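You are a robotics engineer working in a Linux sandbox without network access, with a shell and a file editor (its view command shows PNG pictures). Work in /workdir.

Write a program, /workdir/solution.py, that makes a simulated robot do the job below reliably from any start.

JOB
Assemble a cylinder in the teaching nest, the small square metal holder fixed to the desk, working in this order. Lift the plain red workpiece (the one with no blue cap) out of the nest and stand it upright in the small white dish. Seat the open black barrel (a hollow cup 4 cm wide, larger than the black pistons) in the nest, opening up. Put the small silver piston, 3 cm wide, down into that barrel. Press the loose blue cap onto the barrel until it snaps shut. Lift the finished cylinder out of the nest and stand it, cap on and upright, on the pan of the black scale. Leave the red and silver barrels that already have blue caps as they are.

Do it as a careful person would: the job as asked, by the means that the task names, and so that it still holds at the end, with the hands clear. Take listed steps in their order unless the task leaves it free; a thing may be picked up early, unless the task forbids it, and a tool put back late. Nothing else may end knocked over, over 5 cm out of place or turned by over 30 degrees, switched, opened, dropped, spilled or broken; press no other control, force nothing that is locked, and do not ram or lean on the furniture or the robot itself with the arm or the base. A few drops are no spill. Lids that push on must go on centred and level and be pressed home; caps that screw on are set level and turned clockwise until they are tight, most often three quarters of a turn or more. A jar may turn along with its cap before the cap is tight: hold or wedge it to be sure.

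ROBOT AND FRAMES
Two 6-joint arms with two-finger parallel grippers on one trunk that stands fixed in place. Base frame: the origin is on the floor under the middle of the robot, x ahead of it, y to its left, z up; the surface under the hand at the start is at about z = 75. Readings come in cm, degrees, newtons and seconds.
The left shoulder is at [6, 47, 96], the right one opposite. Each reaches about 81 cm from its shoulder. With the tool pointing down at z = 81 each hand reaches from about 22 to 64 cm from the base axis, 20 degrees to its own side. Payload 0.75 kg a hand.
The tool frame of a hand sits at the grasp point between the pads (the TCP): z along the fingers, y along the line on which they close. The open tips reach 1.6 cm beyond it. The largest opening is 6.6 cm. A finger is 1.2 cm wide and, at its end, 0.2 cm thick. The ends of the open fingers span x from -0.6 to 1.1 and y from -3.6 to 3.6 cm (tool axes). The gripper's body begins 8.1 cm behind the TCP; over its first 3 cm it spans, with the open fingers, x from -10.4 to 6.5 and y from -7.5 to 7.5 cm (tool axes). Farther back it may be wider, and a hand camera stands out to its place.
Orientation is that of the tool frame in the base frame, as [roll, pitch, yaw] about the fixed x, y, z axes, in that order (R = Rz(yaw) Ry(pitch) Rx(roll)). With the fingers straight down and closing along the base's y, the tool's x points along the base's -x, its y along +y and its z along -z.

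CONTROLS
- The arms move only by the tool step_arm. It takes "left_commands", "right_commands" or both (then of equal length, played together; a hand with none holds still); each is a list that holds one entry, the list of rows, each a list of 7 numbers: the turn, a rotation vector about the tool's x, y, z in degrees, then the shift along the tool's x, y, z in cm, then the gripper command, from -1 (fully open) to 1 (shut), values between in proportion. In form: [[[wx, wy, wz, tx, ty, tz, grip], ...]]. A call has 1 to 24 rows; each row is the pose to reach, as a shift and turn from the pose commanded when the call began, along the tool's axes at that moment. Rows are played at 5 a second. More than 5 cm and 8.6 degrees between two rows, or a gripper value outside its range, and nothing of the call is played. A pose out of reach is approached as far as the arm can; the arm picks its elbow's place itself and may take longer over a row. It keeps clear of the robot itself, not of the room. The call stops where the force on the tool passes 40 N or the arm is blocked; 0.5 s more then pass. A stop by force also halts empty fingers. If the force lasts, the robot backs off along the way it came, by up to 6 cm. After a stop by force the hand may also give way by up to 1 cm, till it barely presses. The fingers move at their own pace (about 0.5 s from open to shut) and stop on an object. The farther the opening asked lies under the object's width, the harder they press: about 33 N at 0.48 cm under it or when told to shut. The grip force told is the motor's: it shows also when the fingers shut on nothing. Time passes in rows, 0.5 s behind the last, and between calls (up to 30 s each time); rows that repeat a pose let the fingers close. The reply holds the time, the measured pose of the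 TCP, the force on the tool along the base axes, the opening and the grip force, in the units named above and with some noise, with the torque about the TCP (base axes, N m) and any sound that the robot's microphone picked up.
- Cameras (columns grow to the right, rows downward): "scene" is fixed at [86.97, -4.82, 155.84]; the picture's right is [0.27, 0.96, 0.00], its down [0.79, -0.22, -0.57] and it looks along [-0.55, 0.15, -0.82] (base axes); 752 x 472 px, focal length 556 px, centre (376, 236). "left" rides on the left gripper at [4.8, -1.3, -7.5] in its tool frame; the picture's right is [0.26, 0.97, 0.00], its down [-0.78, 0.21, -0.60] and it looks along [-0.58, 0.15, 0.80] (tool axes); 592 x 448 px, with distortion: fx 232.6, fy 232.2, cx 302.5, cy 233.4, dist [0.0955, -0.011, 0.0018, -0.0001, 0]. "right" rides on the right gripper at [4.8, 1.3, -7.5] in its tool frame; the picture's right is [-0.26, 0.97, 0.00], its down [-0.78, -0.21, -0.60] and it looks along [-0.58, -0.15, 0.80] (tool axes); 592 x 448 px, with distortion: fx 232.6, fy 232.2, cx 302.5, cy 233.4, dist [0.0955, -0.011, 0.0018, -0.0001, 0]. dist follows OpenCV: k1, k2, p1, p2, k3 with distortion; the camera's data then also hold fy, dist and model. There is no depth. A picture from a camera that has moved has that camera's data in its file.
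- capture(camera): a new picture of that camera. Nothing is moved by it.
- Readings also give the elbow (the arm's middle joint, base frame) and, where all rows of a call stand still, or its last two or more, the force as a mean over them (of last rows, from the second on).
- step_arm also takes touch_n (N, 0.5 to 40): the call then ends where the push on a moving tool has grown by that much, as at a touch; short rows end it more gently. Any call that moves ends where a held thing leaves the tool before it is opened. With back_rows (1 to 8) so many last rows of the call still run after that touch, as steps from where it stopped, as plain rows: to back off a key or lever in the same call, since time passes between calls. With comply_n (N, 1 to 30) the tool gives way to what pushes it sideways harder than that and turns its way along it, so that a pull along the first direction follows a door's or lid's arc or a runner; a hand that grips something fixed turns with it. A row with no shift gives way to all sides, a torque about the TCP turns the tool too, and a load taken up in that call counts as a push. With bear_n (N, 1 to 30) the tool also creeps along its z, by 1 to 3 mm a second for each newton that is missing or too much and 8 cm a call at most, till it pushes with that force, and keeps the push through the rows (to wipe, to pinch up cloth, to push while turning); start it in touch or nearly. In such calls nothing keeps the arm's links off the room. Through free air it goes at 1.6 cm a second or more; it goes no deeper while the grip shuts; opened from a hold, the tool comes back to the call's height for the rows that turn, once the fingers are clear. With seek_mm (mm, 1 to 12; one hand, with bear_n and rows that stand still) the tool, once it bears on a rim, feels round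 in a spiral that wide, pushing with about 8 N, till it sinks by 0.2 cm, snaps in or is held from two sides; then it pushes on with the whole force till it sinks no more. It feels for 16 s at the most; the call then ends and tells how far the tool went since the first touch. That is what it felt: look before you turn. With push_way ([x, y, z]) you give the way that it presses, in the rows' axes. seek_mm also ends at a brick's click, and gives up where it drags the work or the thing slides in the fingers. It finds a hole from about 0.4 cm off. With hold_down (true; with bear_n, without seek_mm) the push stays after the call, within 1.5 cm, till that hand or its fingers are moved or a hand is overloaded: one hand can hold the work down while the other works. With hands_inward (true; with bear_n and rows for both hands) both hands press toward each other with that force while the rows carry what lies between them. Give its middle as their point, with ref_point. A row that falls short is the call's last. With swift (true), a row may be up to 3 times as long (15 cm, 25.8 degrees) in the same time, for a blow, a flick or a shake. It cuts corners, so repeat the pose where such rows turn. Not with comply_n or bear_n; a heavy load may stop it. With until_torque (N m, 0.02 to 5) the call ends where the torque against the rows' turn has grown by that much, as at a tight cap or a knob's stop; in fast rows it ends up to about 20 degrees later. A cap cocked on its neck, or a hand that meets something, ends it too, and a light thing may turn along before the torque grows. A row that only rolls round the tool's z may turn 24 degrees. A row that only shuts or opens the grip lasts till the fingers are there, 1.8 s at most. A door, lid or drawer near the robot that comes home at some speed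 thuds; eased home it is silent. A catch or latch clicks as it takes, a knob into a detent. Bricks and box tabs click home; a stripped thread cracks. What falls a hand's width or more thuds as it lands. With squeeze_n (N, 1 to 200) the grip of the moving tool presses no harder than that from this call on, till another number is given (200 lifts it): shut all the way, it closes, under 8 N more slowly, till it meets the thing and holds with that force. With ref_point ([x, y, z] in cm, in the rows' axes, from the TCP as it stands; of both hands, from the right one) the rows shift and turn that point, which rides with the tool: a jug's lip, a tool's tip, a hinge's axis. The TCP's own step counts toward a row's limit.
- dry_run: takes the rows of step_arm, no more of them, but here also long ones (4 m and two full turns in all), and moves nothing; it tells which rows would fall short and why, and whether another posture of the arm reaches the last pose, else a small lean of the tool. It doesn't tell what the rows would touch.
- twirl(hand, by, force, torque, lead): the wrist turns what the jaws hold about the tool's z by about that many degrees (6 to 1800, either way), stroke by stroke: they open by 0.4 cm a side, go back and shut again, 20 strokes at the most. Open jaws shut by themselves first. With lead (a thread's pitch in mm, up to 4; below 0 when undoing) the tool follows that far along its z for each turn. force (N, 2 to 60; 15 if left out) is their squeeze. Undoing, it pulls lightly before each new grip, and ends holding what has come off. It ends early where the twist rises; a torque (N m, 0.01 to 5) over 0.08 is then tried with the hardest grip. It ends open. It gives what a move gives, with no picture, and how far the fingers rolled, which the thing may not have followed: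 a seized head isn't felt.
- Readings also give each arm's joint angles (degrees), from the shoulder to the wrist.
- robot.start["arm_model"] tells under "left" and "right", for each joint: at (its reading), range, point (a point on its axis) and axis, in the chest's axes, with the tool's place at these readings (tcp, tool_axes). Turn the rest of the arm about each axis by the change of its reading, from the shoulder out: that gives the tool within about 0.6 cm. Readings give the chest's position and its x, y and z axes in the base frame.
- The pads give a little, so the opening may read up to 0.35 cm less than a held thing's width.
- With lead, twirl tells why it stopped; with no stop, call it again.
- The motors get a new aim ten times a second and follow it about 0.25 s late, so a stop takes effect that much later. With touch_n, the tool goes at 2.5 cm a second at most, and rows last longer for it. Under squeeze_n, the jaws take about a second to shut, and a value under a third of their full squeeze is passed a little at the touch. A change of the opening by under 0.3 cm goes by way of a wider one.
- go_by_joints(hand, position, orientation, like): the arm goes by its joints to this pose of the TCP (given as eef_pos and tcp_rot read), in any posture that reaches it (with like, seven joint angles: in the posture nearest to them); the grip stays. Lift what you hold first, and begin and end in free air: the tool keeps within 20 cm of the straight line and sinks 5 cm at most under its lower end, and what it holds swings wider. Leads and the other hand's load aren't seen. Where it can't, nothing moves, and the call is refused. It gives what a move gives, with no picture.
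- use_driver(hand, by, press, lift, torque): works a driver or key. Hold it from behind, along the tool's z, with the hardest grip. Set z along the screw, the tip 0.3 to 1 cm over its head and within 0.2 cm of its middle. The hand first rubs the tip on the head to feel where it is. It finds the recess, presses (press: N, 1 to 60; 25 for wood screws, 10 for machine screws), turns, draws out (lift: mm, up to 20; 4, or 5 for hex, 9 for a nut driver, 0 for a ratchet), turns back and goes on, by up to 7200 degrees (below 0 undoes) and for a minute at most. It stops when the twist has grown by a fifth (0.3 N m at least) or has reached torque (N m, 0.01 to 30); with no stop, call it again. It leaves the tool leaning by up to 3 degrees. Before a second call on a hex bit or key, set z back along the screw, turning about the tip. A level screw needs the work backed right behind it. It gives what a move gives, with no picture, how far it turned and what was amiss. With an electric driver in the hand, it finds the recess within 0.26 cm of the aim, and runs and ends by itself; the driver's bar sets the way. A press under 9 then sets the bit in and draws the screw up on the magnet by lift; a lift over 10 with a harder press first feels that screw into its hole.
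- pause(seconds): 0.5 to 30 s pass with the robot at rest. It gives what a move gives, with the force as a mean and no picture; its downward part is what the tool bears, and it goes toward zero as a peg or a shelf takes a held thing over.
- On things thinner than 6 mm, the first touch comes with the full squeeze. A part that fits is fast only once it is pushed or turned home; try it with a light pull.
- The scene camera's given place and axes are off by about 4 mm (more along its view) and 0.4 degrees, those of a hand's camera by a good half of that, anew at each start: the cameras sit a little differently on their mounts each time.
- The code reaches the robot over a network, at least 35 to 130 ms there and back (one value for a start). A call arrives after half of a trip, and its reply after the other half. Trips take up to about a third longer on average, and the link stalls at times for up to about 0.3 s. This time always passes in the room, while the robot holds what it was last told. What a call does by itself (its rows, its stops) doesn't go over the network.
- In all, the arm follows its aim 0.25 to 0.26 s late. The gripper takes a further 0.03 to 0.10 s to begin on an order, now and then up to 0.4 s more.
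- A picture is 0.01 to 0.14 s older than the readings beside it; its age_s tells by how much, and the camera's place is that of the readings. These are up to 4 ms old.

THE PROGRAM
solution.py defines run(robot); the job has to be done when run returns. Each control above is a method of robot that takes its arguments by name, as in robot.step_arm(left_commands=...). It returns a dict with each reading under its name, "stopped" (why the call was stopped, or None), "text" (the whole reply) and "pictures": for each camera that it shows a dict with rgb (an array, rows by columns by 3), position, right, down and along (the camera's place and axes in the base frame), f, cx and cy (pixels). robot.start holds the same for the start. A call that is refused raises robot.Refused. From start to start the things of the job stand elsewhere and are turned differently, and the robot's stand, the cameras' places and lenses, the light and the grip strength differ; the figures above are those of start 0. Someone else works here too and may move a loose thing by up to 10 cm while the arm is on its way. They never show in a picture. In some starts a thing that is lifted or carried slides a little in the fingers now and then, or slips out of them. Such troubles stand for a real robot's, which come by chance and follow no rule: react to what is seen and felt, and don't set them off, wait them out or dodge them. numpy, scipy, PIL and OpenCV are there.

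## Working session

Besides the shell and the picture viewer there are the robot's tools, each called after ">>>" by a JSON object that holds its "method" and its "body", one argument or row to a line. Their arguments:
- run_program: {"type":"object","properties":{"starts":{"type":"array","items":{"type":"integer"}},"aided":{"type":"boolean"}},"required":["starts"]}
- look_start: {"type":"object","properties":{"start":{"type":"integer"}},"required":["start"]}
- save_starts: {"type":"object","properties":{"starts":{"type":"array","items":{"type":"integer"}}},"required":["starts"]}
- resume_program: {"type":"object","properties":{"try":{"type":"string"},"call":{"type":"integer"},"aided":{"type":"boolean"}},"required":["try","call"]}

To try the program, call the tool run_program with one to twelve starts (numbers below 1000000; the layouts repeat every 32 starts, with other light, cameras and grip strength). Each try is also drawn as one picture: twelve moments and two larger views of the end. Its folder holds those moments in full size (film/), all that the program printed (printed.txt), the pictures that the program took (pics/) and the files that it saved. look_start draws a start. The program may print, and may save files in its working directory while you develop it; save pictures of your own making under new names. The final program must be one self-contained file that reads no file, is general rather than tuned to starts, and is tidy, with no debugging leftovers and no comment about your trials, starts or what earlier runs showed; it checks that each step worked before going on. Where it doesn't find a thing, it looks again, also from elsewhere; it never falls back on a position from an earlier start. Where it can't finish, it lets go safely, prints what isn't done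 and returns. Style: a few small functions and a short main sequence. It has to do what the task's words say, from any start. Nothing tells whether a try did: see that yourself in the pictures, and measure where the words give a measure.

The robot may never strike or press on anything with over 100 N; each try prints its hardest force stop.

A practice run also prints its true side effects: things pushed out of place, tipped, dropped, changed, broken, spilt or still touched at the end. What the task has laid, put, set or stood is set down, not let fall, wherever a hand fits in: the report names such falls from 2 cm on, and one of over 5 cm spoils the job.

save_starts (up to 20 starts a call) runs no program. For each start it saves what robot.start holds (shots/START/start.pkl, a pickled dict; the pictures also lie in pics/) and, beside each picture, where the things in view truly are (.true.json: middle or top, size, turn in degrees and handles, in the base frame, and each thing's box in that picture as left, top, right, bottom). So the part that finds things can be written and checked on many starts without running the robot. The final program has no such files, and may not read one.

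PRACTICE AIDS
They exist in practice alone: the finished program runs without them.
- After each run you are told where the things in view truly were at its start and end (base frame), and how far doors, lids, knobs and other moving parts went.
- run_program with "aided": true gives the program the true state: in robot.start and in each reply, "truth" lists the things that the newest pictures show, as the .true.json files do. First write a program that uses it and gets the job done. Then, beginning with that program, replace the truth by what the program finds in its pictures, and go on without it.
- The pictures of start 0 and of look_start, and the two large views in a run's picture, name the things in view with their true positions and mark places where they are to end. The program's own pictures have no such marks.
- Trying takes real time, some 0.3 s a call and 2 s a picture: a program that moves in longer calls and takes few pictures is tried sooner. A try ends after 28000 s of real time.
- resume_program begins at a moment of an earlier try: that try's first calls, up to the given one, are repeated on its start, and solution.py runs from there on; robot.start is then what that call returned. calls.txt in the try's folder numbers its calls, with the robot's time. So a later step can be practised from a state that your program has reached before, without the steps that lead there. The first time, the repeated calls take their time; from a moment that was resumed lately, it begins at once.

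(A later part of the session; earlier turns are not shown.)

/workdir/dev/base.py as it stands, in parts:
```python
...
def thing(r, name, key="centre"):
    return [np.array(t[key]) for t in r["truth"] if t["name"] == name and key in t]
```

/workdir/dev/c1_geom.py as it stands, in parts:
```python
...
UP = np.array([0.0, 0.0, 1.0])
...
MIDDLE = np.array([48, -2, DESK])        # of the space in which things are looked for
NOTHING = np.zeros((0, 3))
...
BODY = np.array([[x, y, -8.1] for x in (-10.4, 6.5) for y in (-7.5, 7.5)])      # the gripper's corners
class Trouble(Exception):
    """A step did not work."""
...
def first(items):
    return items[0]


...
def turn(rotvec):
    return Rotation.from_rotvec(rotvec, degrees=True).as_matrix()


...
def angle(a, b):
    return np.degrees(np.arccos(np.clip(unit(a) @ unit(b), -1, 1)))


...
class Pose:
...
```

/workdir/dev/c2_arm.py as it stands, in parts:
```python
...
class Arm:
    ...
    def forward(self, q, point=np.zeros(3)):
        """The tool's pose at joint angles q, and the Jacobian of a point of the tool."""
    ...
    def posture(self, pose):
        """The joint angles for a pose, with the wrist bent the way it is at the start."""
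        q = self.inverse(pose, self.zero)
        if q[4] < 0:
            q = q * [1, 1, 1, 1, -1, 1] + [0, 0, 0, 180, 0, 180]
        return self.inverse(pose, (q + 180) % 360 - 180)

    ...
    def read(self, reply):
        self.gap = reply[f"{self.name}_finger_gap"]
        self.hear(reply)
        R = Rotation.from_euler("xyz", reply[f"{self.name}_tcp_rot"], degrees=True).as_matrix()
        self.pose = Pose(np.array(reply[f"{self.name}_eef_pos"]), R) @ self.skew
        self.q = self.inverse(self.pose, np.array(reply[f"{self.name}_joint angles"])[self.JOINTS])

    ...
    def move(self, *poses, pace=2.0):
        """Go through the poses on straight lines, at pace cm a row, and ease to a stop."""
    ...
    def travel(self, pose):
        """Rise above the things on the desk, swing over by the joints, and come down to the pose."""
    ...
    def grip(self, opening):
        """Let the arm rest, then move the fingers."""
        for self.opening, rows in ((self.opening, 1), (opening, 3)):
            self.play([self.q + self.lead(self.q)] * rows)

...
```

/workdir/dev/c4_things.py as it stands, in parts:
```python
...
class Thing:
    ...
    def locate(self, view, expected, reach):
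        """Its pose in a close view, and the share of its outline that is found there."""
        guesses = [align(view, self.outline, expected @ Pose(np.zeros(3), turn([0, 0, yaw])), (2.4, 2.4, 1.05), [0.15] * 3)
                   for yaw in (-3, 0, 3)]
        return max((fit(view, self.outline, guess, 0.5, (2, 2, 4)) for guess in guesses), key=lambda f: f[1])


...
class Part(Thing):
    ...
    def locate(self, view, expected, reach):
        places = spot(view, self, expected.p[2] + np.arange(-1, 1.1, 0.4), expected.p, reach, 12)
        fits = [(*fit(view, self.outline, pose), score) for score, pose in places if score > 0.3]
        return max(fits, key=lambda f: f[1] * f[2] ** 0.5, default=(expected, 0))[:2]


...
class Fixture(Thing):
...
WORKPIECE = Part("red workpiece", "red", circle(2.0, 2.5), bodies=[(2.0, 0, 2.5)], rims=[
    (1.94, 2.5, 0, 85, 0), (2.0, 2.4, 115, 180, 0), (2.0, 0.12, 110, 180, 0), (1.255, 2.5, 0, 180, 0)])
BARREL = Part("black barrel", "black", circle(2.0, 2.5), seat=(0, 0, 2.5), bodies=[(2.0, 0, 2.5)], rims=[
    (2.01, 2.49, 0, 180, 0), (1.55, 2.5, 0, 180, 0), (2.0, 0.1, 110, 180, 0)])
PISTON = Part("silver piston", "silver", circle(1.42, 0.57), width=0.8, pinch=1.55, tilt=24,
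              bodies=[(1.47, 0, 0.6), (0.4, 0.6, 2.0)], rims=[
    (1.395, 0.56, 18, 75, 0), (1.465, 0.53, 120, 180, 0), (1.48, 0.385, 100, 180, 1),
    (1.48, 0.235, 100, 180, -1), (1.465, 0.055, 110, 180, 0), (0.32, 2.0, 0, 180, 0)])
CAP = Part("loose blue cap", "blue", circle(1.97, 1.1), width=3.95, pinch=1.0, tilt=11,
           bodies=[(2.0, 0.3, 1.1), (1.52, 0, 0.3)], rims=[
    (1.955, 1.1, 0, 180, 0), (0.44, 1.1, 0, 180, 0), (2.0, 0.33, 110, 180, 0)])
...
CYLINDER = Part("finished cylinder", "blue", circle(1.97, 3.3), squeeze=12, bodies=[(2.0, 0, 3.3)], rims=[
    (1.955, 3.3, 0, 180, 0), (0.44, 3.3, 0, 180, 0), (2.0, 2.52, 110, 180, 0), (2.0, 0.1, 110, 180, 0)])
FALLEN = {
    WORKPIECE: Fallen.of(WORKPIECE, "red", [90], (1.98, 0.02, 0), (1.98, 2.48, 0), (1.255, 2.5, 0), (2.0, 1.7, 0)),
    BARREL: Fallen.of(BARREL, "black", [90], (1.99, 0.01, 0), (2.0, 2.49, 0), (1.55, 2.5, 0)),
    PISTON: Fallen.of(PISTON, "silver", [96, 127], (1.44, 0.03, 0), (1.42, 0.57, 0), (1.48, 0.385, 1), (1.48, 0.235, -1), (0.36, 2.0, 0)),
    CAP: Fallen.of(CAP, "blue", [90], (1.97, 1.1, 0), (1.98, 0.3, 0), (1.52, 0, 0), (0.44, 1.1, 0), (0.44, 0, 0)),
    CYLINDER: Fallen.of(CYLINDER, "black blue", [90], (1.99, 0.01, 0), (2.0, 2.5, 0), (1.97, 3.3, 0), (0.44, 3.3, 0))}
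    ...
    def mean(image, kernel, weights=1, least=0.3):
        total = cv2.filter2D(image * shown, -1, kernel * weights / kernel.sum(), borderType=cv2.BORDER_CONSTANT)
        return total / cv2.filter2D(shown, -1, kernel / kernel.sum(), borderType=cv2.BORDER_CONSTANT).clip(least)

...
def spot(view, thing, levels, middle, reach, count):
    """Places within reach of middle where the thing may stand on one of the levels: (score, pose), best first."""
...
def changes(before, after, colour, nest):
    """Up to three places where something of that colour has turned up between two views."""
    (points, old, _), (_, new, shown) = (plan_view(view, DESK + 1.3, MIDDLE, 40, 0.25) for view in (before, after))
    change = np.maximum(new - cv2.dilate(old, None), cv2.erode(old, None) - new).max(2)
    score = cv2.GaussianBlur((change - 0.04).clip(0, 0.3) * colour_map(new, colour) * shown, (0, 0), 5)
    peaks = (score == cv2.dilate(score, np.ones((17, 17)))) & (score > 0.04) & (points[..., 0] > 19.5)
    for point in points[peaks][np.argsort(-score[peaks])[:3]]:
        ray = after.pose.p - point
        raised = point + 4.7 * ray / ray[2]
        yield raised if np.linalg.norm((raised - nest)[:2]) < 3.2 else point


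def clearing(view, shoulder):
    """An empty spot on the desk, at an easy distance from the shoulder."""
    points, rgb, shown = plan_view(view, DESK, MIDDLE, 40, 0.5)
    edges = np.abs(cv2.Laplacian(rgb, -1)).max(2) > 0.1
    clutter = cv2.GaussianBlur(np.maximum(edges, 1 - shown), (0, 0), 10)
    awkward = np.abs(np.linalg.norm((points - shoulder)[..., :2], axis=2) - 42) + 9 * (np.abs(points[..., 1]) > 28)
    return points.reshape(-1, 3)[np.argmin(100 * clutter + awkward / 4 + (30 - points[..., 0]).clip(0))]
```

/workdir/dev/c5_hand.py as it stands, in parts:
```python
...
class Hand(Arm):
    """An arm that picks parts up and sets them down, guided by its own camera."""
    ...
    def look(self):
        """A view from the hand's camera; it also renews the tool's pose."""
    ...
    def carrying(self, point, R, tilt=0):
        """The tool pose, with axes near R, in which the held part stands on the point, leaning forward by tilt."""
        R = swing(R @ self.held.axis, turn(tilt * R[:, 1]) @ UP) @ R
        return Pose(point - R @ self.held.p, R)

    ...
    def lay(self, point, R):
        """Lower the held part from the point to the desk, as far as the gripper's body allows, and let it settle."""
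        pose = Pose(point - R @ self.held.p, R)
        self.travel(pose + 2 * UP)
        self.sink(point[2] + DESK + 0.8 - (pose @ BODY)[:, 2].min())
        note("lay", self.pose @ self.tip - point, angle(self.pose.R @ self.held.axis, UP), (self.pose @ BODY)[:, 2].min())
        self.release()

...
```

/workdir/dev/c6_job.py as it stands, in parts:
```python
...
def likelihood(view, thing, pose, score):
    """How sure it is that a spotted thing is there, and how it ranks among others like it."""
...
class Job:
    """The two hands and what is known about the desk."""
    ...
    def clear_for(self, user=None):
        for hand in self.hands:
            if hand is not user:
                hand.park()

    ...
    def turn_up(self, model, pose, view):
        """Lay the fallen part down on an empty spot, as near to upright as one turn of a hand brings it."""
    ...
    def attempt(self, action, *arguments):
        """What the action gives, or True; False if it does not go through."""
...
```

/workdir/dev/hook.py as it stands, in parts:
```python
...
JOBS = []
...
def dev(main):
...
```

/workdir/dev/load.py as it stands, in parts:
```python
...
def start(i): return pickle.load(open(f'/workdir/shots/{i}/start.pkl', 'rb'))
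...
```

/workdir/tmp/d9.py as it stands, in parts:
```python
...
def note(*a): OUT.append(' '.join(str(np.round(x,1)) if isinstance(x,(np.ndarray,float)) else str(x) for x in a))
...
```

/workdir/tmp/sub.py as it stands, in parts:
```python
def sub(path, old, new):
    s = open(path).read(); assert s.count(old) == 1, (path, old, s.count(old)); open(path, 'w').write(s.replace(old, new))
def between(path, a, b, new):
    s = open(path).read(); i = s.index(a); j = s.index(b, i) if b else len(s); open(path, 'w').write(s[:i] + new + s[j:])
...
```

```bash
cd /workdir && cat dev/c6_*.py; echo -----; cat dev/hook.py dev/z_end.py dev/build.sh
```

```text
# ---------------------------------------------------------------- planning

def obstacles(view, middle, nest):
    """Points that fill what stands around the middle, judged by colour."""
    points, rgb, shown = plan_view(view, DESK + 1.3, middle, 14, 0.5)
    tops = 1.8 * shown * (colour_map(rgb, "silver") < 0.5)
    points, rgb, shown = plan_view(view, DESK + 3.3, middle, 14, 0.5)
    tops[shown * colour_map(rgb, "blue") > 0.5] = 3.3
    tops[points[..., 0] < 18.5] = 8.3                   # the robot's platform
    distance = np.linalg.norm((points - nest)[..., :2], axis=-1)
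    tops[distance < 4.2], tops[distance < 2.6] = 5.0, 7.1
    return np.vstack([points[tops > z] + (z - 3.3) * UP for z in np.arange(0.3, 8.3, 0.5)])


def hand_points(gap):
    """Points (tool frame) that fill the fingers, the camera and the rails."""
    space = grid(np.arange(-2.2, 2.5, 0.6), np.arange(-6.6, 6.7, 0.6), np.arange(1.5, -5, -0.8)).reshape(-1, 3)
    camera = grid(np.arange(3.5, 6.6), np.arange(-3, 3.1), [-7.5, -9, -11]).reshape(-1, 3)
    rails = grid([-3.5, -0.5, 2.5], [-7.5, -6, 6, 7.5], [-8.1]).reshape(-1, 3)
    return np.vstack([space[in_fingers(space, gap, 0.1)], camera, rails])


def strain(hand, tool, points, tree):
    """How hard a tool pose is for the arm, and how near it brings the hand's points to the obstacles."""
    stretch = np.linalg.norm(tool @ [[0, 0, -20], [0, 0, -26]] + 3 * UP - hand.shoulder, axis=1).max()
    with suppress(Trouble):
        if 22 < stretch < 58.5 and (tool @ BODY)[:, 2].min() > DESK + 1:
            q = hand.posture(tool)
            if np.all((hand.limits[0] + 8 < q) & (q < hand.limits[1] - 8)):
                crowding = (1.3 - tree.query(tool @ points)[0]).clip(0)
                return np.sum(np.square([*crowding, max(0, stretch - 53.5) / 2, max(0, 32 - q[4]) / 7]))
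    return np.inf


def best_turn(hand, part, foot, around, lean):
    """The easiest way to turn the hand for gripping the part on the point foot: cost, tool axes."""
    way, points, tree = foot - hand.shoulder, hand_points(part.width + 1.6), cKDTree(around)
    turns = {aside: leaning(np.degrees(np.arctan2(way[1], way[0])) + aside, lean) for aside in range(-75, 76, 15)}
    return min(((strain(hand, grasp(part, foot, R), points, tree) + (aside / 50) ** 2 + (lean / 30) ** 2, R)
                for aside, R in turns.items()), key=first)


def plan(hands, part, *stations):
    """The hand best suited to take the part from one station (foot, obstacles) to another, and its tool axes at each."""
    options = [(hand, [best_turn(hand, part, *station, lean - tilt) for station, tilt in zip(stations, (0, part.tilt))])
               for hand in hands for lean in range(4, 60, 6)]
    hand, turns = min(options, key=lambda option: sum(cost for cost, R in option[1]))
    if any(cost == np.inf for cost, R in turns):
        raise Trouble(f"the {part.name} is out of reach")
    note("plan", part.name, hand.name, [(round(float(c), 1), round(angle(R[:, 2], -UP)), hand.posture(grasp(part, s[0], R)).round().tolist()) for (c, R), s in zip(turns, stations)])
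    return hand, *[R for cost, R in turns]


def holds(hand, part, pose, around):
    """The ways to grip a fallen part across its axis: cost, tool axes."""
    points, tree = hand_points(part.width + 1.6), cKDTree(around)
    for heading, lean in grid(range(0, 360, 20), range(-46, 66, 5)).reshape(-1, 2):
        R = leaning(heading, lean)
        if abs(askew := R[:, 1] @ pose.axis) < 0.25:
            R = swing(R[:, 1], R[:, 1] - askew * pose.axis) @ R
            cost = strain(hand, grasp(part, pose.p, R), np.vstack([points, points - [0.8, 0, 5.5]]), tree)
            if cost < np.inf:
                yield cost + (lean / 60) ** 2, R


def plan_righting(hands, part, pose, around, view, nest):
    """The hand, its axes for taking the fallen part, and the spot and the axes for laying it down more upright."""
    options = []
    for hand in hands:
        spot = clearing(view, hand.shoulder) + 2 * UP
        takes = list(holds(hand, part, pose, around))
        for effort, giving in holds(hand, part, Pose(spot), obstacles(view, spot, nest)) if takes else ():
            options += [(cost + effort + max(20, angle(giving @ taking.T @ pose.axis, UP)) / 8, hand, taking, spot, giving)
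                        for cost, taking in takes]
    if not options:
        raise Trouble(f"the {part.name} lies out of reach")
    best = min(options, key=first)
    note("righting", part.name, best[1].name, best[0], "residual", angle(best[4] @ best[2].T @ pose.axis, UP), "spot", best[3], best[1].posture(grasp(part, pose.p, best[2])), best[1].posture(grasp(part, best[3], best[4])))
    return best[1:]


# ---------------------------------------------------------------- the job

def likelihood(view, thing, pose, score):
    """How sure it is that a spotted thing is there, and how it ranks among others like it."""
    def share(model, start):
        return fit(view, model.outline, start, [1, 1, 0.5], [2, 2, 5], (2.5, 1.5, 1.5))[1]

    own = share(thing, pose)
    if thing is CAP:        # the loose one, rather than one that sits on a barrel
        ray = view.pose.p - pose.p - 1.1 * UP
        return score ** 2 * own, own - share(CYLINDER, pose + 2.2 * (ray / ray[2] - UP))
    if thing is CYLINDER and pose.p[2] < DESK + 3:      # the black one, not the red or the silver one
        eye = view.pose.p - pose.p
        wall = circle(2.0, 1.2, np.arctan2(eye[1], eye[0]) + np.linspace(-0.8, 0.8, 9))[:, :3]
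        own *= colour_map(sample(view.rgb, view.project(pose @ wall)), "black").mean()
    return score ** 2 * own, score ** 2 * own


class Job:
    """The two hands and what is known about the desk."""

    def __init__(self, robot):
        sounds = []
        self.robot, self.hands = robot, [Hand(robot, "left", sounds), Hand(robot, "right", sounds)]
        self.nest = None        # middle of the nest's floor
        self.before = None      # the desk as it was when the step began, once a try at it has failed
        self.refuted = []       # things and places where a close look did not find them
        self.delivery = None    # the hand that last carried the part, the base thing's pose, the tool's axes there

    def clear_for(self, user=None):
        for hand in self.hands:
            if hand is not user:
                hand.park()

    def views(self):
        """Fresh views of the desk: from the scene camera, then from the hands at several places."""
        eye = np.array(self.robot.start["pictures"]["scene"]["position"])
        for stance in sorted((0, 1), key=lambda s: 0.05 * s + sum(hand.hides(s, eye) for hand in self.hands)):
            for hand in self.hands:
                hand.park(stance)
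            yield View(hand.hear(self.robot.capture(camera="scene"))["pictures"]["scene"])
        for inward, distance in ((50, 46), (20, 46), (55, 30), (20, 32)):
            for hand in self.hands:
                self.clear_for(hand)
                R = leaning(-inward * np.sign(hand.shoulder[1]), 5)
                hand.travel(Pose(hand.shoulder + distance * ahead(R), R))
                yield hand.look()

    def sightings(self, view, thing, areas):
        """Where the view shows the thing, in one of the areas (middle, reach) or else on the desk, the likeliest first."""
        for middle, reach in [*areas, (MIDDLE + 0.2 * UP, 40)]:
            places = [(*likelihood(view, thing, pose, score), pose) for score, pose in spot(view, thing, middle[2:], middle, reach, 6)
                      if not any(other is thing and np.linalg.norm(p - pose.p) < 2 for other, p in self.refuted)]
            note("sight", thing.name, [(round(float(a), 2), round(float(b), 2), p.p.round(1).tolist()) for a, b, p in places if a > 0.15])
            yield from (pose for sure, rank, pose in sorted(places, key=lambda place: -place[1]) if sure > 0.22)

    def strays(self, view, part):
        """Areas where the part has turned up since its step began. If it has toppled there, it is turned instead."""
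        model = FALLEN[part]
        for point in changes(self.before, view, model.colour, self.nest):
            if aim := self.attempt(plan, self.hands, model, (point + 2 * UP, NOTHING)):
                hand, R = aim
                self.clear_for(hand)
                hand.travel(Pose(point + 2 * UP - R @ [1.1, 0, 6.6], R))
                pose, share = model.locate(hand.look(), Pose(point + 0.4 * UP), 3.3)
                note("stray", part.name, point, pose.p, angle(pose.axis, UP), share)
                if share > 0.5 and angle(pose.axis, UP) > 14:
                    self.turn_up(model, pose, view)
                    raise Trouble(f"the {part.name} had toppled")
                if share > 0.5:
                    yield pose @ (model.bodies[:, 1].min() * UP), 3.0

    def turn_up(self, model, pose, view):
        """Lay the fallen part down on an empty spot, as near to upright as one turn of a hand brings it."""
        around = obstacles(self.before, pose.p, self.nest)
        around = around[np.linalg.norm(around - pose.p, axis=1) > 2.6]
        hand, taking, spot, giving = plan_righting(self.hands, model, pose, around, view, self.nest)
        self.clear_for(hand)
        hand.pick(model, pose, taking)
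        hand.lay(spot, giving)

    def find(self, thing, *areas):
        """The thing's pose and the obstacles around it."""
        for view in self.views():
            if self.before and thing in FALLEN:
                areas = *self.strays(view, thing), *areas
            for pose in self.sightings(view, thing, areas):
                if pose.p[2] > DESK + 1:
                    return pose, NOTHING
                return pose, obstacles(view.cover(thing, pose) if isinstance(thing, Part) else view, pose.p, self.nest)
        self.refuted = []
        raise Trouble(f"the {thing.name} is not to be seen")

    def site(self, base):
        """The pose of what a part is put on, and the obstacles around it."""
        if self.nest is None:
            self.nest = self.find(WORKPIECE, (MIDDLE + NEST.seat[2] * UP, 40))[0].p
        if base in (NEST, BARREL):
            return Pose(self.nest - (base is NEST) * NEST.seat[2] * UP), NOTHING
        return self.find(base)

    def carry(self, part, base, place):
        """One try at taking the part to the base thing."""
        site, around = self.site(base)
        areas = [(self.nest + 2.3 * (base is BARREL) * UP, 2.5)] + [(site @ base.seat, 10)] * (base is SCALE)
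        source, near = self.find(part, *areas)
        hand, taking, giving = plan(self.hands, part, (source.p, near), (site @ base.seat, around))
        self.clear_for(hand)
        hand.pick(part, source, taking)
        self.delivery = hand, site, giving
        site = hand.bring(base, site, giving)
        self.delivery = hand, site, giving
        place(hand, site @ base.seat, giving)

    def confirm(self, part, base):
        """Raise Trouble unless the part is seen where its step puts it."""
        hand, site, R = self.delivery
        self.clear_for(hand)
        pose = hand.inspect({PISTON: BARREL, CAP: CYLINDER}.get(part, part), site.p if base is BARREL else site @ base.seat, R)
        if part in (CAP, CYLINDER) and not hand.snapped:
            raise Trouble("the cap has not snapped shut")
        if part is PISTON:
            view = hand.look()
            inside = pose @ np.vstack([circle(radius, 1.0)[:, :3] for radius in (0.4, 0.7, 1.0)])
            light = np.percentile(sample(view.rgb, view.project(inside)).mean(1), 60)
            note("piston light", light)
            if light < 0.2:
                raise Trouble("the piston is not in the barrel")
        if base is NEST:
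            self.nest = pose.p * [1, 1, 0] + self.nest[2] * UP
        if base is DISH:
            site, share = base.locate(hand.look().cover(part, pose), site, 4.0)
            note("base", base.name, share, pose.p - site @ base.seat)
            if share < 0.8 * base.clarity:
                raise Missing(base, site)
        if base is SCALE:
            site = self.find(base)[0]
            note("base", base.name, pose.p - site @ base.seat)
        if base is not BARREL and np.linalg.norm((pose.p - site @ base.seat)[:2]) > base.room:
            raise Trouble(f"the {part.name} does not stand on the {base.name}")

    def attempt(self, action, *arguments):
        """What the action gives, or True; False if it does not go through."""
        try:
            return action(*arguments) or True
        except (Trouble, self.robot.Refused) as trouble:
            print(f"Setback: {trouble}")
            note("TROUBLE", trouble)
            if isinstance(trouble, Missing) and action == self.carry:
                self.refuted.append((trouble.thing, trouble.pose.p))
            return False

    def put(self, part, base, place):
        """Take the part to the base thing till it is seen to be there. Returns whether it is."""
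        self.before = self.delivery = None
        before = next(self.views())
        for _ in range(10):
            self.attempt(self.carry, part, base, place)
            if self.delivery and self.attempt(self.confirm, part, base):
                return True
            self.before = before
        return False


STEPS = [("stand the red workpiece in the dish", WORKPIECE, DISH, Hand.set_down),
         ("seat the barrel in the nest", BARREL, NEST, Hand.set_down),
         ("put the piston into the barrel", PISTON, BARREL, Hand.insert),
         ("press the cap onto the barrel", CAP, BARREL, Hand.press_on),
         ("stand the cylinder on the scale", CYLINDER, SCALE, Hand.set_down)]


def run(robot):
    job = Job(robot)
    for number, (task, *step) in enumerate(STEPS):
        if not job.put(*step):
            print("Not done:", "; ".join(task for task, *_ in STEPS[number:]))
            break
    else:
        print("The cylinder is assembled and stands on the scale.")
    job.attempt(job.clear_for)
-----


# ---------------- dev hooks
import pickle as _pk, time as _t
LOG = []
class Spy:
    def __init__(s, robot):
        s._r = robot; s.start = robot.start; s.Refused = robot.Refused; s.truth = robot.start.get("truth")
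        if "RESUME" in globals():
            import glob
            old = _pk.load(open(glob.glob(f"/workdir/runs/{RESUME[0]}*/log.pkl")[0], "rb"))
            s.old = old; s.start = dict(old[0]["r"]); s.now = robot.pause(seconds=0.5)
        LOG.append(dict(call="start", kw={}, r=dict(s.start)))
    def __getattr__(s, name):
        f = getattr(s._r, name)
        def g(**kw):
            if JOBS: LOG[-1]["state"] = snapshot(JOBS[-1])
            r = f(**kw)
            if "truth" in r: s.truth = r["truth"]
            LOG.append(dict(call=name, kw=kw, r=dict(r)))
            return r
        return g
    def true(s, name, key="centre"):
        return [t for t in s.truth if t["name"] == name and key in t]
JOBS = []
_init = Job.__init__
def _job(self, robot): _init(self, robot); JOBS.append(self)
Job.__init__ = _job
_PARTS = dict(WORKPIECE=WORKPIECE, BARREL=BARREL, PISTON=PISTON, CAP=CAP, CYLINDER=CYLINDER)
def snapshot(job):
    pk = lambda p: p and (p.p, p.R)
    return dict(nest=job.nest, hands=[dict(eye=pk(h.eye), skew=pk(h.skew), held=pk(h.held), source=pk(h.source), opening=h.opening, calibrated=h.calibrated,
                part=next((k for k, v in _PARTS.items() if v is h.part), None)) for h in job.hands])
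def restored(robot, index):
    job = Job(robot); st = robot.old[index]["state"]; job.nest = st["nest"]
    for h, d in zip(job.hands, st["hands"]):
        h.eye, h.skew, h.held = [d[k] and Pose(*d[k]) for k in ("eye", "skew", "held")]
        h.source, h.opening, h.calibrated, h.part = d["source"] and Pose(*d["source"]), d["opening"], d["calibrated"], _PARTS.get(d["part"])
        h.read(robot.now)
    return job
def note(*a):
    NOTES.write(f"[{len(LOG) - 1}] " + " ".join(str(np.round(x, 2)) if isinstance(x, (np.ndarray, float, np.floating)) else str(x) for x in a) + "\n"); NOTES.flush()
def dev(main):
    def run(robot):
        global NOTES
        NOTES = open("notes.txt", "w")
        np.set_printoptions(suppress=True, linewidth=200)
        try: main(Spy(robot))
        finally: _pk.dump(LOG, open("log.pkl", "wb"))
    return run
run = dev(run)
#!/bin/bash
cd /workdir; cat dev/c[0-9]_*.py dev/hook.py "$@" > solution.py; python3 -m py_compile solution.py
```

```bash
cd /workdir && cat dev/e10.py; echo ------; cat tmp/d9.py; echo -----; cat tmp/cs.py; echo ----; cat tmp/sub.py; cat dev/load.py
```

```text
NAMES = {WORKPIECE: "red workpiece", BARREL: "black cylinder barrel", PISTON: "silver piston", CAP: "blue barrel cap"}
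def feasible(hand, tool):
    try: q = hand.posture(tool)
    except Trouble: return False
    return np.all(np.abs(q - hand.limits.mean(0)) < np.ptp(hand.limits, 0) / 2 - 8) and q[4] > 25 and np.linalg.norm(tool @ [0, 0, -20] - hand.shoulder) < 56
def drop(robot, job, part, rng):
    next(job.views()); note("BEFORE", part.name)
    source, near = job.find(part, (job.nest, 2.5))
    hand, taking = plan(job.hands, part, (source.p, near))
    job.clear_for(hand); hand.pick(part, source, taking)
    lean = angle(taking[:, 2], -UP); mode = rng.choice(["real", "tilt", "tilt"])
    side = np.sign(hand.shoulder[1])
    for _ in range(500):
        if mode == "real":
            a = rng.uniform(0, 2 * np.pi); p = job.nest + rng.uniform(3, 9) * np.array([np.cos(a), np.sin(a), 0]); p[2] = 87
            way = p - hand.shoulder
            tool = Pose(p, leaning(np.degrees(np.arctan2(way[1], way[0])), lean - part.tilt))
        else:
            p = np.array([rng.uniform(34, 42), side * rng.uniform(4, 22), 79.5])
            way = p - hand.shoulder
            tool = Pose(p, leaning(np.degrees(np.arctan2(way[1], way[0])) + 180 + rng.uniform(-70, 70), np.clip(lean - rng.uniform(75, 125), -85, -30)))
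            tool = tool + UP * max(0, 79.5 - (tool @ BODY)[:, 2].min())
        if feasible(hand, tool): break
    else: raise Trouble("no drop pose")
    note("DROP", part.name, mode, tool.p, angle(tool.R @ hand.held.axis, UP), hand.posture(tool))
    hand.travel(tool); hand.part = None; hand.grip(part.width + 2); hand.move(hand.pose + 3 * UP)
    next(job.views()); note("AFTER", part.name)
    ts = [t for t in robot.true(NAMES[part]) if not (part is CAP and t["centre"][2] == 77.8 and t["yaw"] == -90)]
    if not ts: raise Trouble("not in view")
    note("TRUE", ts[0]); point = np.array(ts[0]["centre"])
    if point[2] < 74: raise Trouble("fell off")
    hand, R = plan(job.hands, BARREL, (point * [1, 1, 0] + 78 * UP, NOTHING))
    job.clear_for(hand)
    point = point + np.r_[rng.uniform(-1, 1, 2), 0]
    for up, turned in ((max(0, 80.5 - point[2]), 0), (0, 0), (0, rng.choice([-40, 40]))):
        R2 = turn([0, 0, turned]) @ R
        tool = Pose(point + up * UP - R2 @ [1.1, 0, 6.6], R2)
        tool = tool + UP * max(0, 83.5 - tool.p[2])
        if feasible(hand, tool + 2 * UP):
            hand.travel(tool); hand.look(); note("LOOK", part.name, hand.name, point)
def main(robot):
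    job = Job(robot); job.site(NEST)
    rng = np.random.default_rng(int(robot.start["pictures"]["scene"]["rgb"].sum()))
    for part in (CAP, PISTON, BARREL, WORKPIECE):
        job.attempt(drop, robot, job, part, rng)
        job.attempt(job.clear_for)
run = dev(main)
------
exec(open('tmp/cs.py').read())
from multiprocessing import Pool
cv2.setNumThreads(1)
OUT=[]
def note(*a): OUT.append(' '.join(str(np.round(x,1)) if isinstance(x,(np.ndarray,float)) else str(x) for x in a))
def one(k):
    OUT.clear(); c=cases[k]; m=FALLEN[PARTS[c['part']]]; r=_Fake(); r.start=start(int(c['run'][5:])); job=Job(r); t=time.time()
    b,a=View(c['before']),View(c['after']); pts=list(changes(b,a,m.colour,c['nest'])); tr=np.array(c['true']['centre'])
    note(k,c['part'],c['true']['tilt'],tr,'nest',c['nest'][:2],[(p-tr).round(1).tolist() for p in pts])
    if c['true']['tilt']>14:
        pose,share=m.locate(cview(c['looks'][0]),Pose(np.r_[tr[:2],76.7]),1.5)
        around=obstacles(b,pose.p,c['nest']); around=around[np.linalg.norm(around-pose.p,axis=1)>2.6]; t=time.time()
        try: plan_righting(job.hands,m,pose,around,a,c['nest'])
        except Trouble as e: note(e)
        note('   %.0f s'%(time.time()-t))
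    else:
        foot=np.r_[tr[:2],75]
        note('   sight',[(p.p-foot).round(1).tolist() for p in list(job.sightings(a,PARTS[c['part']],[(foot+[0.5,0.5,0.3],3.0)]))[:1]]); OUT[1:-1]=[]
    return '\n'.join(OUT)
with Pool(2) as P:
    for s in P.imap(one,range(len(cases))): print(s,flush=True)
-----
exec(open('/workdir/dev/load.py').read())
cases=pickle.load(open('/workdir/tmp/cases.pkl','rb'))
PARTS={p.name:p for p in (WORKPIECE,BARREL,PISTON,CAP,CYLINDER)}
def cview(l): return View(l['pic'],Pose(*l['eye']),Pose(*l['tool']),l['gap'])
----
def sub(path, old, new):
    s = open(path).read(); assert s.count(old) == 1, (path, old, s.count(old)); open(path, 'w').write(s.replace(old, new))
def between(path, a, b, new):
    s = open(path).read(); i = s.index(a); j = s.index(b, i) if b else len(s); open(path, 'w').write(s[:i] + new + s[j:])
G, A, V, T, H, J = ['/workdir/dev/' + n for n in 'c1_geom.py c2_arm.py c3_view.py c4_things.py c5_hand.py c6_job.py'.split()]
import glob, pickle, json, sys, time
def note(*a): pass
for _f in sorted(glob.glob('/workdir/dev/c[0-9]_*.py')): exec(compile(open(_f).read(), _f, 'exec'))
np.set_printoptions(suppress=True, linewidth=200, precision=2)
def start(i): return pickle.load(open(f'/workdir/shots/{i}/start.pkl', 'rb'))
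def things(i):
    out = []
    for c in ['scene', 'left', 'right']: out += json.load(open(f'/workdir/shots/{i}/pics/000_{c}.true.json'))['things']
    return out
def truth(i):
    out = {}
    for t in things(i):
        n = t['name'] + ('' if 'centre' in t else ' top')
        if n == 'blue barrel cap' and t['centre'][2] > 76.5: n = 'capped'
        out[n] = t
    if 'teaching nest on the desk top' in out:
        N = np.array(out['teaching nest on the desk top']['top'])
        for n, d in (('parts scale', (8.5, 19.5, -2.9)), ('silver piston', (11.2, -2, -2.4)), ('blue barrel cap', (16.5, -17.5, -3.25))):
            out.setdefault(n, dict(centre=(N + d).tolist()))
    return out
def log(run): return pickle.load(open(glob.glob(f'/workdir/runs/{run}*/log.pkl')[0], 'rb'))
def draw(view, items, box=None, k=3, gamma=0.8, size=70, text=None):
    """items: list of (outline, pose)"""
    pts = [view.project((pose @ o(pose.inv @ view.pose.p)[:, :3])[view.shows(pose @ o(pose.inv @ view.pose.p)[:, :3])]) for o, pose in items]
    c = view.project(items[0][1] @ items[0][0](np.array([9., 0, 9]))[:, :3].mean(0)) if box is None else np.array(box)
    x, y = np.clip(c - size, -390, 500).astype(int)
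    im = cv2.copyMakeBorder(view.picture['rgb'], 400, 600, 400, 600, 0)[y + 400:y + 400 + 2 * size, x + 400:x + 400 + 2 * size, ::-1]
    im = cv2.resize((255 * (im / 255) ** gamma).astype('uint8'), None, fx=k, fy=k, interpolation=cv2.INTER_CUBIC)
    for P, col in zip(pts, [(0, 255, 0), (255, 0, 255), (0, 255, 255)] * 3):
        for q in P: cv2.circle(im, tuple((((q - [x, y] + .5) * k - .5) * 16).round().astype(int)), 12, col, -1, cv2.LINE_AA, 4)
    if text: cv2.putText(im, text, (3, 16), 0, 0.55, (0, 0, 255), 2)
    return im
def sheet(ims, cols, path='/workdir/tmp/z.png'):
    ims = list(ims) + [np.zeros_like(ims[0])] * (-len(ims) % cols)
    cv2.imwrite(path, np.vstack([np.hstack(ims[k:k + cols]) for k in range(0, len(ims), cols)]))
def views(L, name, err=(0, 0, 0)):
    """index -> View of hand camera, tool pose from the camera pose (no skew)"""
    s = L[0]['r']; gap = OPEN; out = {}
    mount = Pose(np.array(s[name + '_eef_pos']), Rotation.from_euler('xyz', s[name + '_tcp_rot'], degrees=True).as_matrix()).inv @ camera_pose(s['pictures'][name])
    for i, l in enumerate(L):
        gap = l['r'].get(name + '_finger_gap', gap)
        if l['call'] == 'capture' and l['kw']['camera'] == name:
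            pic = l['r']['pictures'][name]; tool = camera_pose(pic) @ mount.inv
            v = View(pic, tool @ (mount + np.array(err)), tool, gap); v.truth = l['r'].get('truth')
            out[i] = v
    return out
class _Fake: Refused = KeyError
def joints(L, name):
    """call index -> (commanded joints per row, joints before, joints after, pose after)"""
    r = _Fake(); r.start = L[0]['r']; arm = Arm(r, name); out = {}; cmd = None
    for i, l in enumerate(L[1:], 1):
        q0 = arm.q.copy()
        if l['call'] == 'go_by_joints' and l['kw']['hand'] == name:
            cmd = Pose(np.array(l['kw']['position']), Rotation.from_euler('xyz', l['kw']['orientation'], degrees=True).as_matrix()); arm.read(l['r'])
        elif l['call'] == 'step_arm' and name + '_commands' in l['kw']:
            poses = [cmd @ Pose(np.array(x[3:6]), turn(x[:3])) for x in l['kw'][name + '_commands'][0]]; cmd = poses[-1]
            arm.read(l['r']); qs = []; q = arm.q
            for p in poses[::-1]: q = arm.inverse(p, q); qs.append(q)
            out[i] = (np.array(qs[::-1]), q0, arm.q.copy(), arm.pose)
    return out, arm
```

```bash
cd /workdir && cat > tmp/p1.py <<'EOF'
exec(open('/workdir/tmp/sub.py').read())
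sub(T, """        yield raised if np.linalg.norm((raised - nest)[:2]) < 3.2 else point
""", """        yield from (raised, point) if np.linalg.norm((raised - nest)[:2]) < 3.2 else (point,)
""")
sub(T, """    awkward = np.abs(np.linalg.norm((points - shoulder)[..., :2], axis=2) - 42) + 9 * (np.abs(points[..., 1]) > 28)
    return points.reshape(-1, 3)[np.argmin(100 * clutter + awkward / 4 + (30 - points[..., 0]).clip(0))]
""", """    awkward = np.abs(np.linalg.norm((points - shoulder)[..., :2], axis=2) - 42) / 4
    outside = (30 - points[..., 0]).clip(0) + 3 * (np.abs(points[..., 1]) - 27).clip(0)
    return points.reshape(-1, 3)[np.argmin(100 * clutter + awkward + outside)]
""")
between(J, "    def sightings(self, view, thing, areas):", "    def turn_up(", '''    def doubts(self, thing, point):
        """Whether a close look has failed to find the thing standing there."""
        return any(other is thing and np.linalg.norm(p - point) < 2 for other, p in self.refuted)

    def sightings(self, view, thing, areas):
        """Where the view shows the thing, in one of the areas (middle, reach) or else on the desk, the likeliest first."""
        if self.before and thing in FALLEN:
            yield from self.strays(view, thing)
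        for middle, reach in [*areas, (MIDDLE + 0.2 * UP, 40)]:
            places = [(*likelihood(view, thing, pose, score), pose)
                      for score, pose in spot(view, thing, middle[2:], middle, reach, 6) if not self.doubts(thing, pose.p)]
            note("sight", thing.name, [(round(float(a), 2), round(float(b), 2), p.p.round(1).tolist()) for a, b, p in places if a > 0.15])
            yield from (pose for sure, rank, pose in sorted(places, key=lambda place: -place[1]) if sure > 0.22)

    def strays(self, view, part):
        """Where the part has turned up since its step began. If it has toppled there, it is turned instead."""
        model = FALLEN[part]
        for point in changes(self.before, view, model.colour, self.nest):
            if aim := self.attempt(plan, self.hands, model, (point + 2 * UP, NOTHING)):
                hand, R = aim
                self.clear_for(hand)
                hand.travel(Pose(point + 2 * UP - R @ [1.1, 0, 6.6], R))
                pose, share = model.locate(hand.look(), Pose(point + 0.4 * UP), 3.3)
                foot = pose @ (model.bodies[:, 1].min() * UP)
                note("stray", part.name, point, pose.p, angle(pose.axis, UP), share)
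                if share > 0.5 and (angle(pose.axis, UP) > 14 or self.doubts(part, foot)):
                    self.turn_up(model, pose, view)
                    raise Trouble(f"the {part.name} had toppled")
                if share > 0.5:
                    yield Pose(foot)

''')
sub(J, """            if self.before and thing in FALLEN:
                areas = *self.strays(view, thing), *areas
""", "")
sub(J, """        hand.lay(spot, giving)
""", """        hand.lay(spot, giving)
        self.refuted = []
""")
EOF
python3 tmp/p1.py
cat > dev/e11.py <<'EOF'
NAMES = {WORKPIECE: "red workpiece", BARREL: "black cylinder barrel", PISTON: "silver piston", CAP: "blue barrel cap", CYLINDER: "black cylinder barrel"}
def feasible(hand, tool):
    try: q = hand.posture(tool)
    except Trouble: return False
    return np.all(np.abs(q - hand.limits.mean(0)) < np.ptp(hand.limits, 0) / 2 - 8) and q[4] > 25 and np.linalg.norm(tool @ [0, 0, -20] - hand.shoulder) < 57
_bring, _views = Hand.bring, Job.views
TODO = []; RNG = []
def bring(self, base, expected, R):
    part, rng = self.part, RNG[0]
    if part in TODO:
        TODO.remove(part)
        seat = expected @ base.seat; R2 = self.carrying(seat, R, part.tilt).R
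        goal = Pose(seat - R2 @ [4.0, 0, 6.8], R2)
        a, b = self.q, self.posture(goal)
        for _ in range(200):
            tool = self.forward(a + rng.uniform(0.25, 0.95) * (b - a))[0]
            extra = rng.choice([0, -1, 1]) * rng.uniform(15, 40)
            tool = Pose(tool.p, turn(extra * tool.R[:, 1]) @ tool.R)
            tool = tool + UP * max(0, 84.5 - tool.p[2], 83 - (tool @ BODY)[:, 2].min())
            if feasible(self, tool) and np.linalg.norm((tool.p - JOBS[-1].nest)[:2]) > 4:
                self.travel(tool)
                note("DROP", part.name, tool.p, extra)
                self.grip(min(6.6, part.width + 2)); self.move(self.pose + 3 * UP); self.grip(0)
                break
    return _bring(self, base, expected, R)
Hand.bring = bring
def views(self):
    for v in _views(self):
        note("VIEW", [(t["name"][:14], t["centre"], t.get("tilt")) for t in self.robot.truth or [] if t["name"] in NAMES.values() and "centre" in t and t["centre"][2] != 77.8])
        yield v
Job.views = views
def main(robot):
    RNG.append(np.random.default_rng(int(robot.start["pictures"]["scene"]["rgb"].sum())))
    TODO.extend([WORKPIECE, BARREL, PISTON, CAP, CYLINDER])
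    _run(robot)
_run = run
run = dev(main)
EOF
dev/build.sh dev/e11.py && echo ok; cat tmp/fake.py | head -40
```

```text
ok
exec(open('dev/load.py').read())
class Fake: Refused=KeyError
r=Fake(); r.start=start(0); job=Job(r); print(job.hands[0].limits)
```

>>> {"method": "run_program", "body": {
  "starts": [0,1,2,3,4,5,6,7,8,9,10,11],
  "aided": true
}}

```text
start 0: the program ran to its end; ended at 1337 s after 596 calls; force stops 0; side effects: none; picture: runs/027_start0/film.png
truly, at the start (base frame, cm): red workpiece middle [48.5, 3.5, 80.0], turned -90.0 degrees; white weighing dish top [38.7, 11.0, 75.2], turned -53.0 degrees; black cylinder barrel middle [59.0, -11.1, 76.2], turned -79.0 degrees; teaching nest on the desk top [48.5, 3.5, 78.8], turned -90.0 degrees; silver piston middle [59.7, 1.5, 76.4], turned -90.0 degrees; black cylinder barrel top [59.0, -11.1, 75.3], turned -79.0 degrees; parts scale pan top [58.8, 23.0, 76.8], turned -90.0 degrees; white weighing dish middle [38.7, 11.0, 75.6], turned -53.0 degrees; parts scale tare button middle [48.4, 17.5, 76.9], slid to -0.0 (shut 0.0, open 0.2); blue barrel cap middle [50.0, -14.0, 77.8], turned -90.0 degrees; blue barrel cap middle [50.0, -6.0, 77.8], turned -90.0 degrees; marker pen middle [54.0, 10.0, 75.9], turned -2.0 degrees; red cylinder barrel middle [50.0, -14.0, 76.2], turned -90.0 degrees; silver cylinder barrel middle [50.0, -6.0, 76.2], turned -90.0 degrees; parts scale middle [57.0, 23.0, 75.9], turned -90.0 degrees; grey workpiece pallet middle [54.5, -30.0, 75.6], turned -90.0 degrees
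truly, at the end (base frame, cm): red workpiece middle [38.6, 10.6, 76.6], turned -86.0 degrees; white weighing dish top [38.7, 10.9, 75.2], turned -53.0 degrees; black cylinder barrel middle [57.6, 22.7, 78.0], turned -57.0 degrees; teaching nest on the desk top [48.5, 3.5, 78.8], turned -90.0 degrees; black cylinder barrel top [57.6, 22.7, 77.1], turned -57.0 degrees; parts scale pan top [58.8, 23.0, 76.8], turned -90.0 degrees; parts scale tare button middle [48.4, 17.5, 76.9], slid to -0.0 (shut 0.0, open 0.2); grey workpiece pallet middle [54.5, -30.0, 75.6], turned -90.0 degrees; blue barrel cap middle [57.6, 22.7, 79.6], turned -26.0 degrees; blue barrel cap middle [50.0, -14.0, 77.8], turned -90.0 degrees; cross screwdriver middle [48.5, -54.0, 76.5], turned -87.0 degrees; white weighing dish middle [38.7, 10.9, 75.6], turned -53.0 degrees; parts scale middle [57.0, 23.0, 75.9], turned -90.0 degrees; red cylinder barrel middle [50.0, -14.0, 76.2], turned -90.0 degrees; blue barrel cap middle [49.9, -6.5, 77.8], turned -93.0 degrees; marker pen middle [54.0, 10.0, 75.9], turned -2.0 degrees
truly, parts that move: parts scale tare button slides from 0 (shut) to 2 (open) mm: -0 at the start, -0 to -0 on the way, -0 at the end; feed key slides from 0 (shut) to 2 (open) mm: -0 at the start, -0 to -0 on the way, -0 at the end; swing key slides from 0 (shut) to 2 (open) mm: -0 at the start, -0 to -0 on the way, -0 at the end
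Setback: the red workpiece is not in the fingers
Setback: the red workpiece is not at [38.5  9.9 75.4]
Setback: the black barrel is not in the fingers
Setback: the black barrel is not at [47.7  2.8 78.8]
Setback: the silver piston is not in the fingers
Setback: the piston is not in the barrel
Setback: the silver piston had toppled
Setback: the piston is not in the barrel
Setback: the loose blue cap is not in the fingers
Setback: the finished cylinder is not at [48.4  3.  78.8]
Setback: the loose blue cap is not at [54.8 -1.6 74.7]
Setback: the finished cylinder is not at [48.4  3.  78.8]
Setback: the loose blue cap is not at [54.8 -1.6 75.4]
Setback: the finished cylinder is not at [48.4  3.  78.8]
Setback: the loose blue cap is not at [54.7 -1.6 75.4]
Setback: the finished cylinder is not at [48.4  3.  78.8]
Setback: the loose blue cap is not at [54.7 -1.6 75.4]
Setback: the finished cylinder is not at [48.4  3.  78.8]
Setback: the loose blue cap is not at [54.8 -1.6 75.5]
Setback: the finished cylinder is not at [48.4  3.  78.8]
Setback: the loose blue cap is not at [54.8 -1.6 75.5]
Setback: the finished cylinder is not at [48.4  3.  78.8]
Setback: the loose blue cap had toppled
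Setback: the finished cylinder is not at [48.4  3.  78.8]
Setback: the finished cylinder is not in the fingers
Setback: the finished cylinder is not in its place
Setback: the cap has not snapped shut
Setback: the cap had to be pressed on again
The cylinder is assembled and stands on the scale.

start 1: the program ran to its end; ended at 1252 s after 440 calls; force stops 0; side effects: none; picture: runs/027_start1/film.png
truly, at the start (base frame, cm): red workpiece middle [48.5, -6.5, 80.0], turned -90.0 degrees; white weighing dish top [38.4, 1.1, 75.2], turned 78.0 degrees; black cylinder barrel middle [56.9, -24.9, 76.2], turned 62.0 degrees; teaching nest on the desk top [48.5, -6.5, 78.8], turned -90.0 degrees; silver piston middle [59.7, -8.5, 76.4], turned -90.0 degrees; black cylinder barrel top [56.9, -24.9, 75.3], turned 62.0 degrees; parts scale pan top [58.8, 13.0, 76.8], turned -90.0 degrees; blue barrel cap middle [50.0, -24.0, 77.8], turned -90.0 degrees; red cylinder barrel middle [50.0, -24.0, 76.2], turned -90.0 degrees; blue barrel cap middle [50.0, -16.0, 77.8], turned -90.0 degrees; grey workpiece pallet middle [54.5, -40.0, 75.6], turned -90.0 degrees; silver cylinder barrel middle [50.0, -16.0, 76.2], turned -90.0 degrees; white weighing dish middle [38.4, 1.1, 75.6], turned 78.0 degrees; blue barrel cap middle [65.0, -24.0, 75.5], turned -90.0 degrees; parts scale tare button middle [48.4, 7.5, 76.9], slid to -0.0 (shut 0.0, open 0.2); feed key middle [68.9, -38.0, 78.4], slid to -0.0 (shut 0.0, open 0.2)
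truly, at the end (base frame, cm): red workpiece middle [38.6, 1.5, 76.6], turned 23.0 degrees; silver piston middle [62.4, -8.5, 76.3], turned 150.0 degrees; parts scale pan top [58.8, 13.0, 76.8], turned -90.0 degrees; blue barrel cap middle [50.0, -24.0, 77.8], turned -90.0 degrees; red cylinder barrel middle [50.0, -24.0, 76.2], turned -90.0 degrees; blue barrel cap middle [50.0, -16.0, 77.8], turned -90.0 degrees; grey workpiece pallet middle [54.5, -40.0, 75.6], turned -90.0 degrees; silver cylinder barrel middle [50.0, -16.0, 76.2], turned -90.0 degrees; parts scale tare button middle [48.4, 7.5, 76.9], slid to -0.0 (shut 0.0, open 0.2); parts scale middle [57.0, 13.0, 75.9], turned -90.0 degrees; blue barrel cap middle [65.0, -24.0, 75.5], turned -90.0 degrees; cross screwdriver middle [48.5, -64.0, 76.5], turned -87.0 degrees; feed key middle [68.9, -38.0, 78.4], slid to -0.0 (shut 0.0, open 0.2); white weighing dish middle [38.4, 1.3, 75.6], turned 79.0 degrees; swing key middle [68.9, -42.5, 78.4], slid to -0.0 (shut 0.0, open 0.2); test key middle [68.9, -47.0, 78.4], slid to -0.0 (shut 0.0, open 0.2)
truly, parts that move: parts scale tare button slides from 0 (shut) to 2 (open) mm: -0 at the start, -0 to -0 on the way, -0 at the end; feed key slides from 0 (shut) to 2 (open) mm: -0 at the start, -0 to -0 on the way, -0 at the end; swing key slides from 0 (shut) to 2 (open) mm: -0 at the start, -0 to -0 on the way, -0 at the end; test key slides from 0 (shut) to 2 (open) mm: -0 at the start, -0 to -0 on the way, -0 at the end
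Setback: the red workpiece is not in the fingers
Setback: the red workpiece is not at [38.7  1.2 75.4]
Setback: the red workpiece had toppled
Setback: the red workpiece is not at [38.7  1.2 75.4]
Setback: the black barrel is not in the fingers
Setback: the black barrel is not at [48.6 -6.9 78.8]
Setback: the black barrel had toppled
Setback: the black barrel is not at [48.6 -6.9 78.8]
Setback: the right arm was stopped: stopped in row 8 (right hand): the held thing left the tool; the commanded pose is now the measured one
Setback: the black barrel is not at [48.6 -6.9 78.8]
Setback: the black barrel is not at [ 32.2 -18.3  77.3]
Setback: the black barrel is not at [48.6 -6.9 78.8]
Setback: the black barrel had toppled
Setback: the black barrel is not at [48.6 -6.9 78.8]
Setback: the silver piston is not in the fingers
Setback: the piston is not in the barrel
Setback: the silver piston lies out of reach
Setback: the piston is not in the barrel
Setback: the silver piston lies out of reach
Setback: the piston is not in the barrel
Setback: the silver piston lies out of reach
Setback: the piston is not in the barrel
Setback: the silver piston lies out of reach
Setback: the piston is not in the barrel
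Setback: the silver piston lies out of reach
Setback: the piston is not in the barrel
Setback: the silver piston lies out of reach
Setback: the piston is not in the barrel
Setback: the silver piston lies out of reach
Setback: the piston is not in the barrel
Setback: the silver piston lies out of reach
Setback: the piston is not in the barrel
Setback: the silver piston lies out of reach
Setback: the piston is not in the barrel
Not done: put the piston into the barrel; press the cap onto the barrel; stand the cylinder on the scale

start 2: the program ran to its end; ended at 1750 s after 421 calls; force stops 0; side effects: red1 tipped; picture: runs/027_start2/film.png
truly, at the start (base frame, cm): red workpiece middle [47.5, -6.3, 80.0], turned 172.0 degrees; white weighing dish top [29.4, 10.7, 75.2], turned 60.0 degrees; black cylinder barrel middle [56.8, -23.7, 76.2], turned -90.0 degrees; teaching nest on the desk top [48.5, -6.5, 78.8], turned -90.0 degrees; silver piston middle [59.7, -8.5, 76.4], turned -90.0 degrees; black cylinder barrel top [56.8, -23.7, 75.3], turned -90.0 degrees; parts scale pan top [58.8, 13.0, 76.8], turned -90.0 degrees; white weighing dish middle [29.4, 10.7, 75.6], turned 60.0 degrees; blue barrel cap middle [50.0, -24.0, 77.8], turned -90.0 degrees; blue barrel cap middle [50.0, -16.0, 77.8], turned -90.0 degrees; parts scale tare button middle [48.4, 7.5, 76.9], slid to -0.0 (shut 0.0, open 0.2); red cylinder barrel middle [50.0, -24.0, 76.2], turned -90.0 degrees; silver cylinder barrel middle [50.0, -16.0, 76.2], turned -90.0 degrees; marker pen middle [54.0, 0.0, 75.9], turned -2.0 degrees; parts scale middle [57.0, 13.0, 75.9], turned -90.0 degrees; grey workpiece pallet middle [54.5, -40.0, 75.6], turned -90.0 degrees
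truly, at the end (base frame, cm): red workpiece middle [28.1, 12.5, 77.4], turned -121.0 degrees; white weighing dish top [29.3, 10.8, 75.2], turned 60.0 degrees; black cylinder barrel middle [56.8, -23.7, 76.2], turned -90.0 degrees; teaching nest on the desk top [48.5, -6.5, 78.8], turned -90.0 degrees; silver piston middle [59.7, -8.5, 76.4], turned -90.0 degrees; black cylinder barrel top [56.8, -23.7, 75.3], turned -90.0 degrees; parts scale pan top [58.8, 13.0, 76.8], turned -90.0 degrees; blue barrel cap middle [50.0, -24.0, 77.8], turned -90.0 degrees; red cylinder barrel middle [50.0, -24.0, 76.2], turned -90.0 degrees; grey workpiece pallet middle [54.5, -40.0, 75.6], turned -90.0 degrees; blue barrel cap middle [50.0, -16.0, 77.8], turned -90.0 degrees; silver cylinder barrel middle [50.0, -16.0, 76.2], turned -90.0 degrees; white weighing dish middle [29.3, 10.8, 75.6], turned 60.0 degrees; parts scale tare button middle [48.4, 7.5, 76.9], slid to -0.0 (shut 0.0, open 0.2); parts scale middle [57.0, 13.0, 75.9], turned -90.0 degrees; blue barrel cap middle [65.0, -24.0, 75.5], turned -90.0 degrees
truly, parts that move: parts scale tare button slides from 0 (shut) to 2 (open) mm: -0 at the start, -0 to -0 on the way, -0 at the end; feed key slides from 0 (shut) to 2 (open) mm: -0 at the start, -0 to -0 on the way, -0 at the end
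Setback: the red workpiece is not in the fingers
Setback: the red workpiece is not at [27.9 11.  75.4]
Setback: the red workpiece is not at [28.7 12.3 77.2]
Setback: the red workpiece is not in its place
Setback: the red workpiece is not at [28.7 12.4 77.4]
Setback: the red workpiece is not at [27.9 11.  75.4]
Setback: the red workpiece is not at [28.7 12.3 77.4]
Setback: the red workpiece is not at [27.9 11.  75.4]
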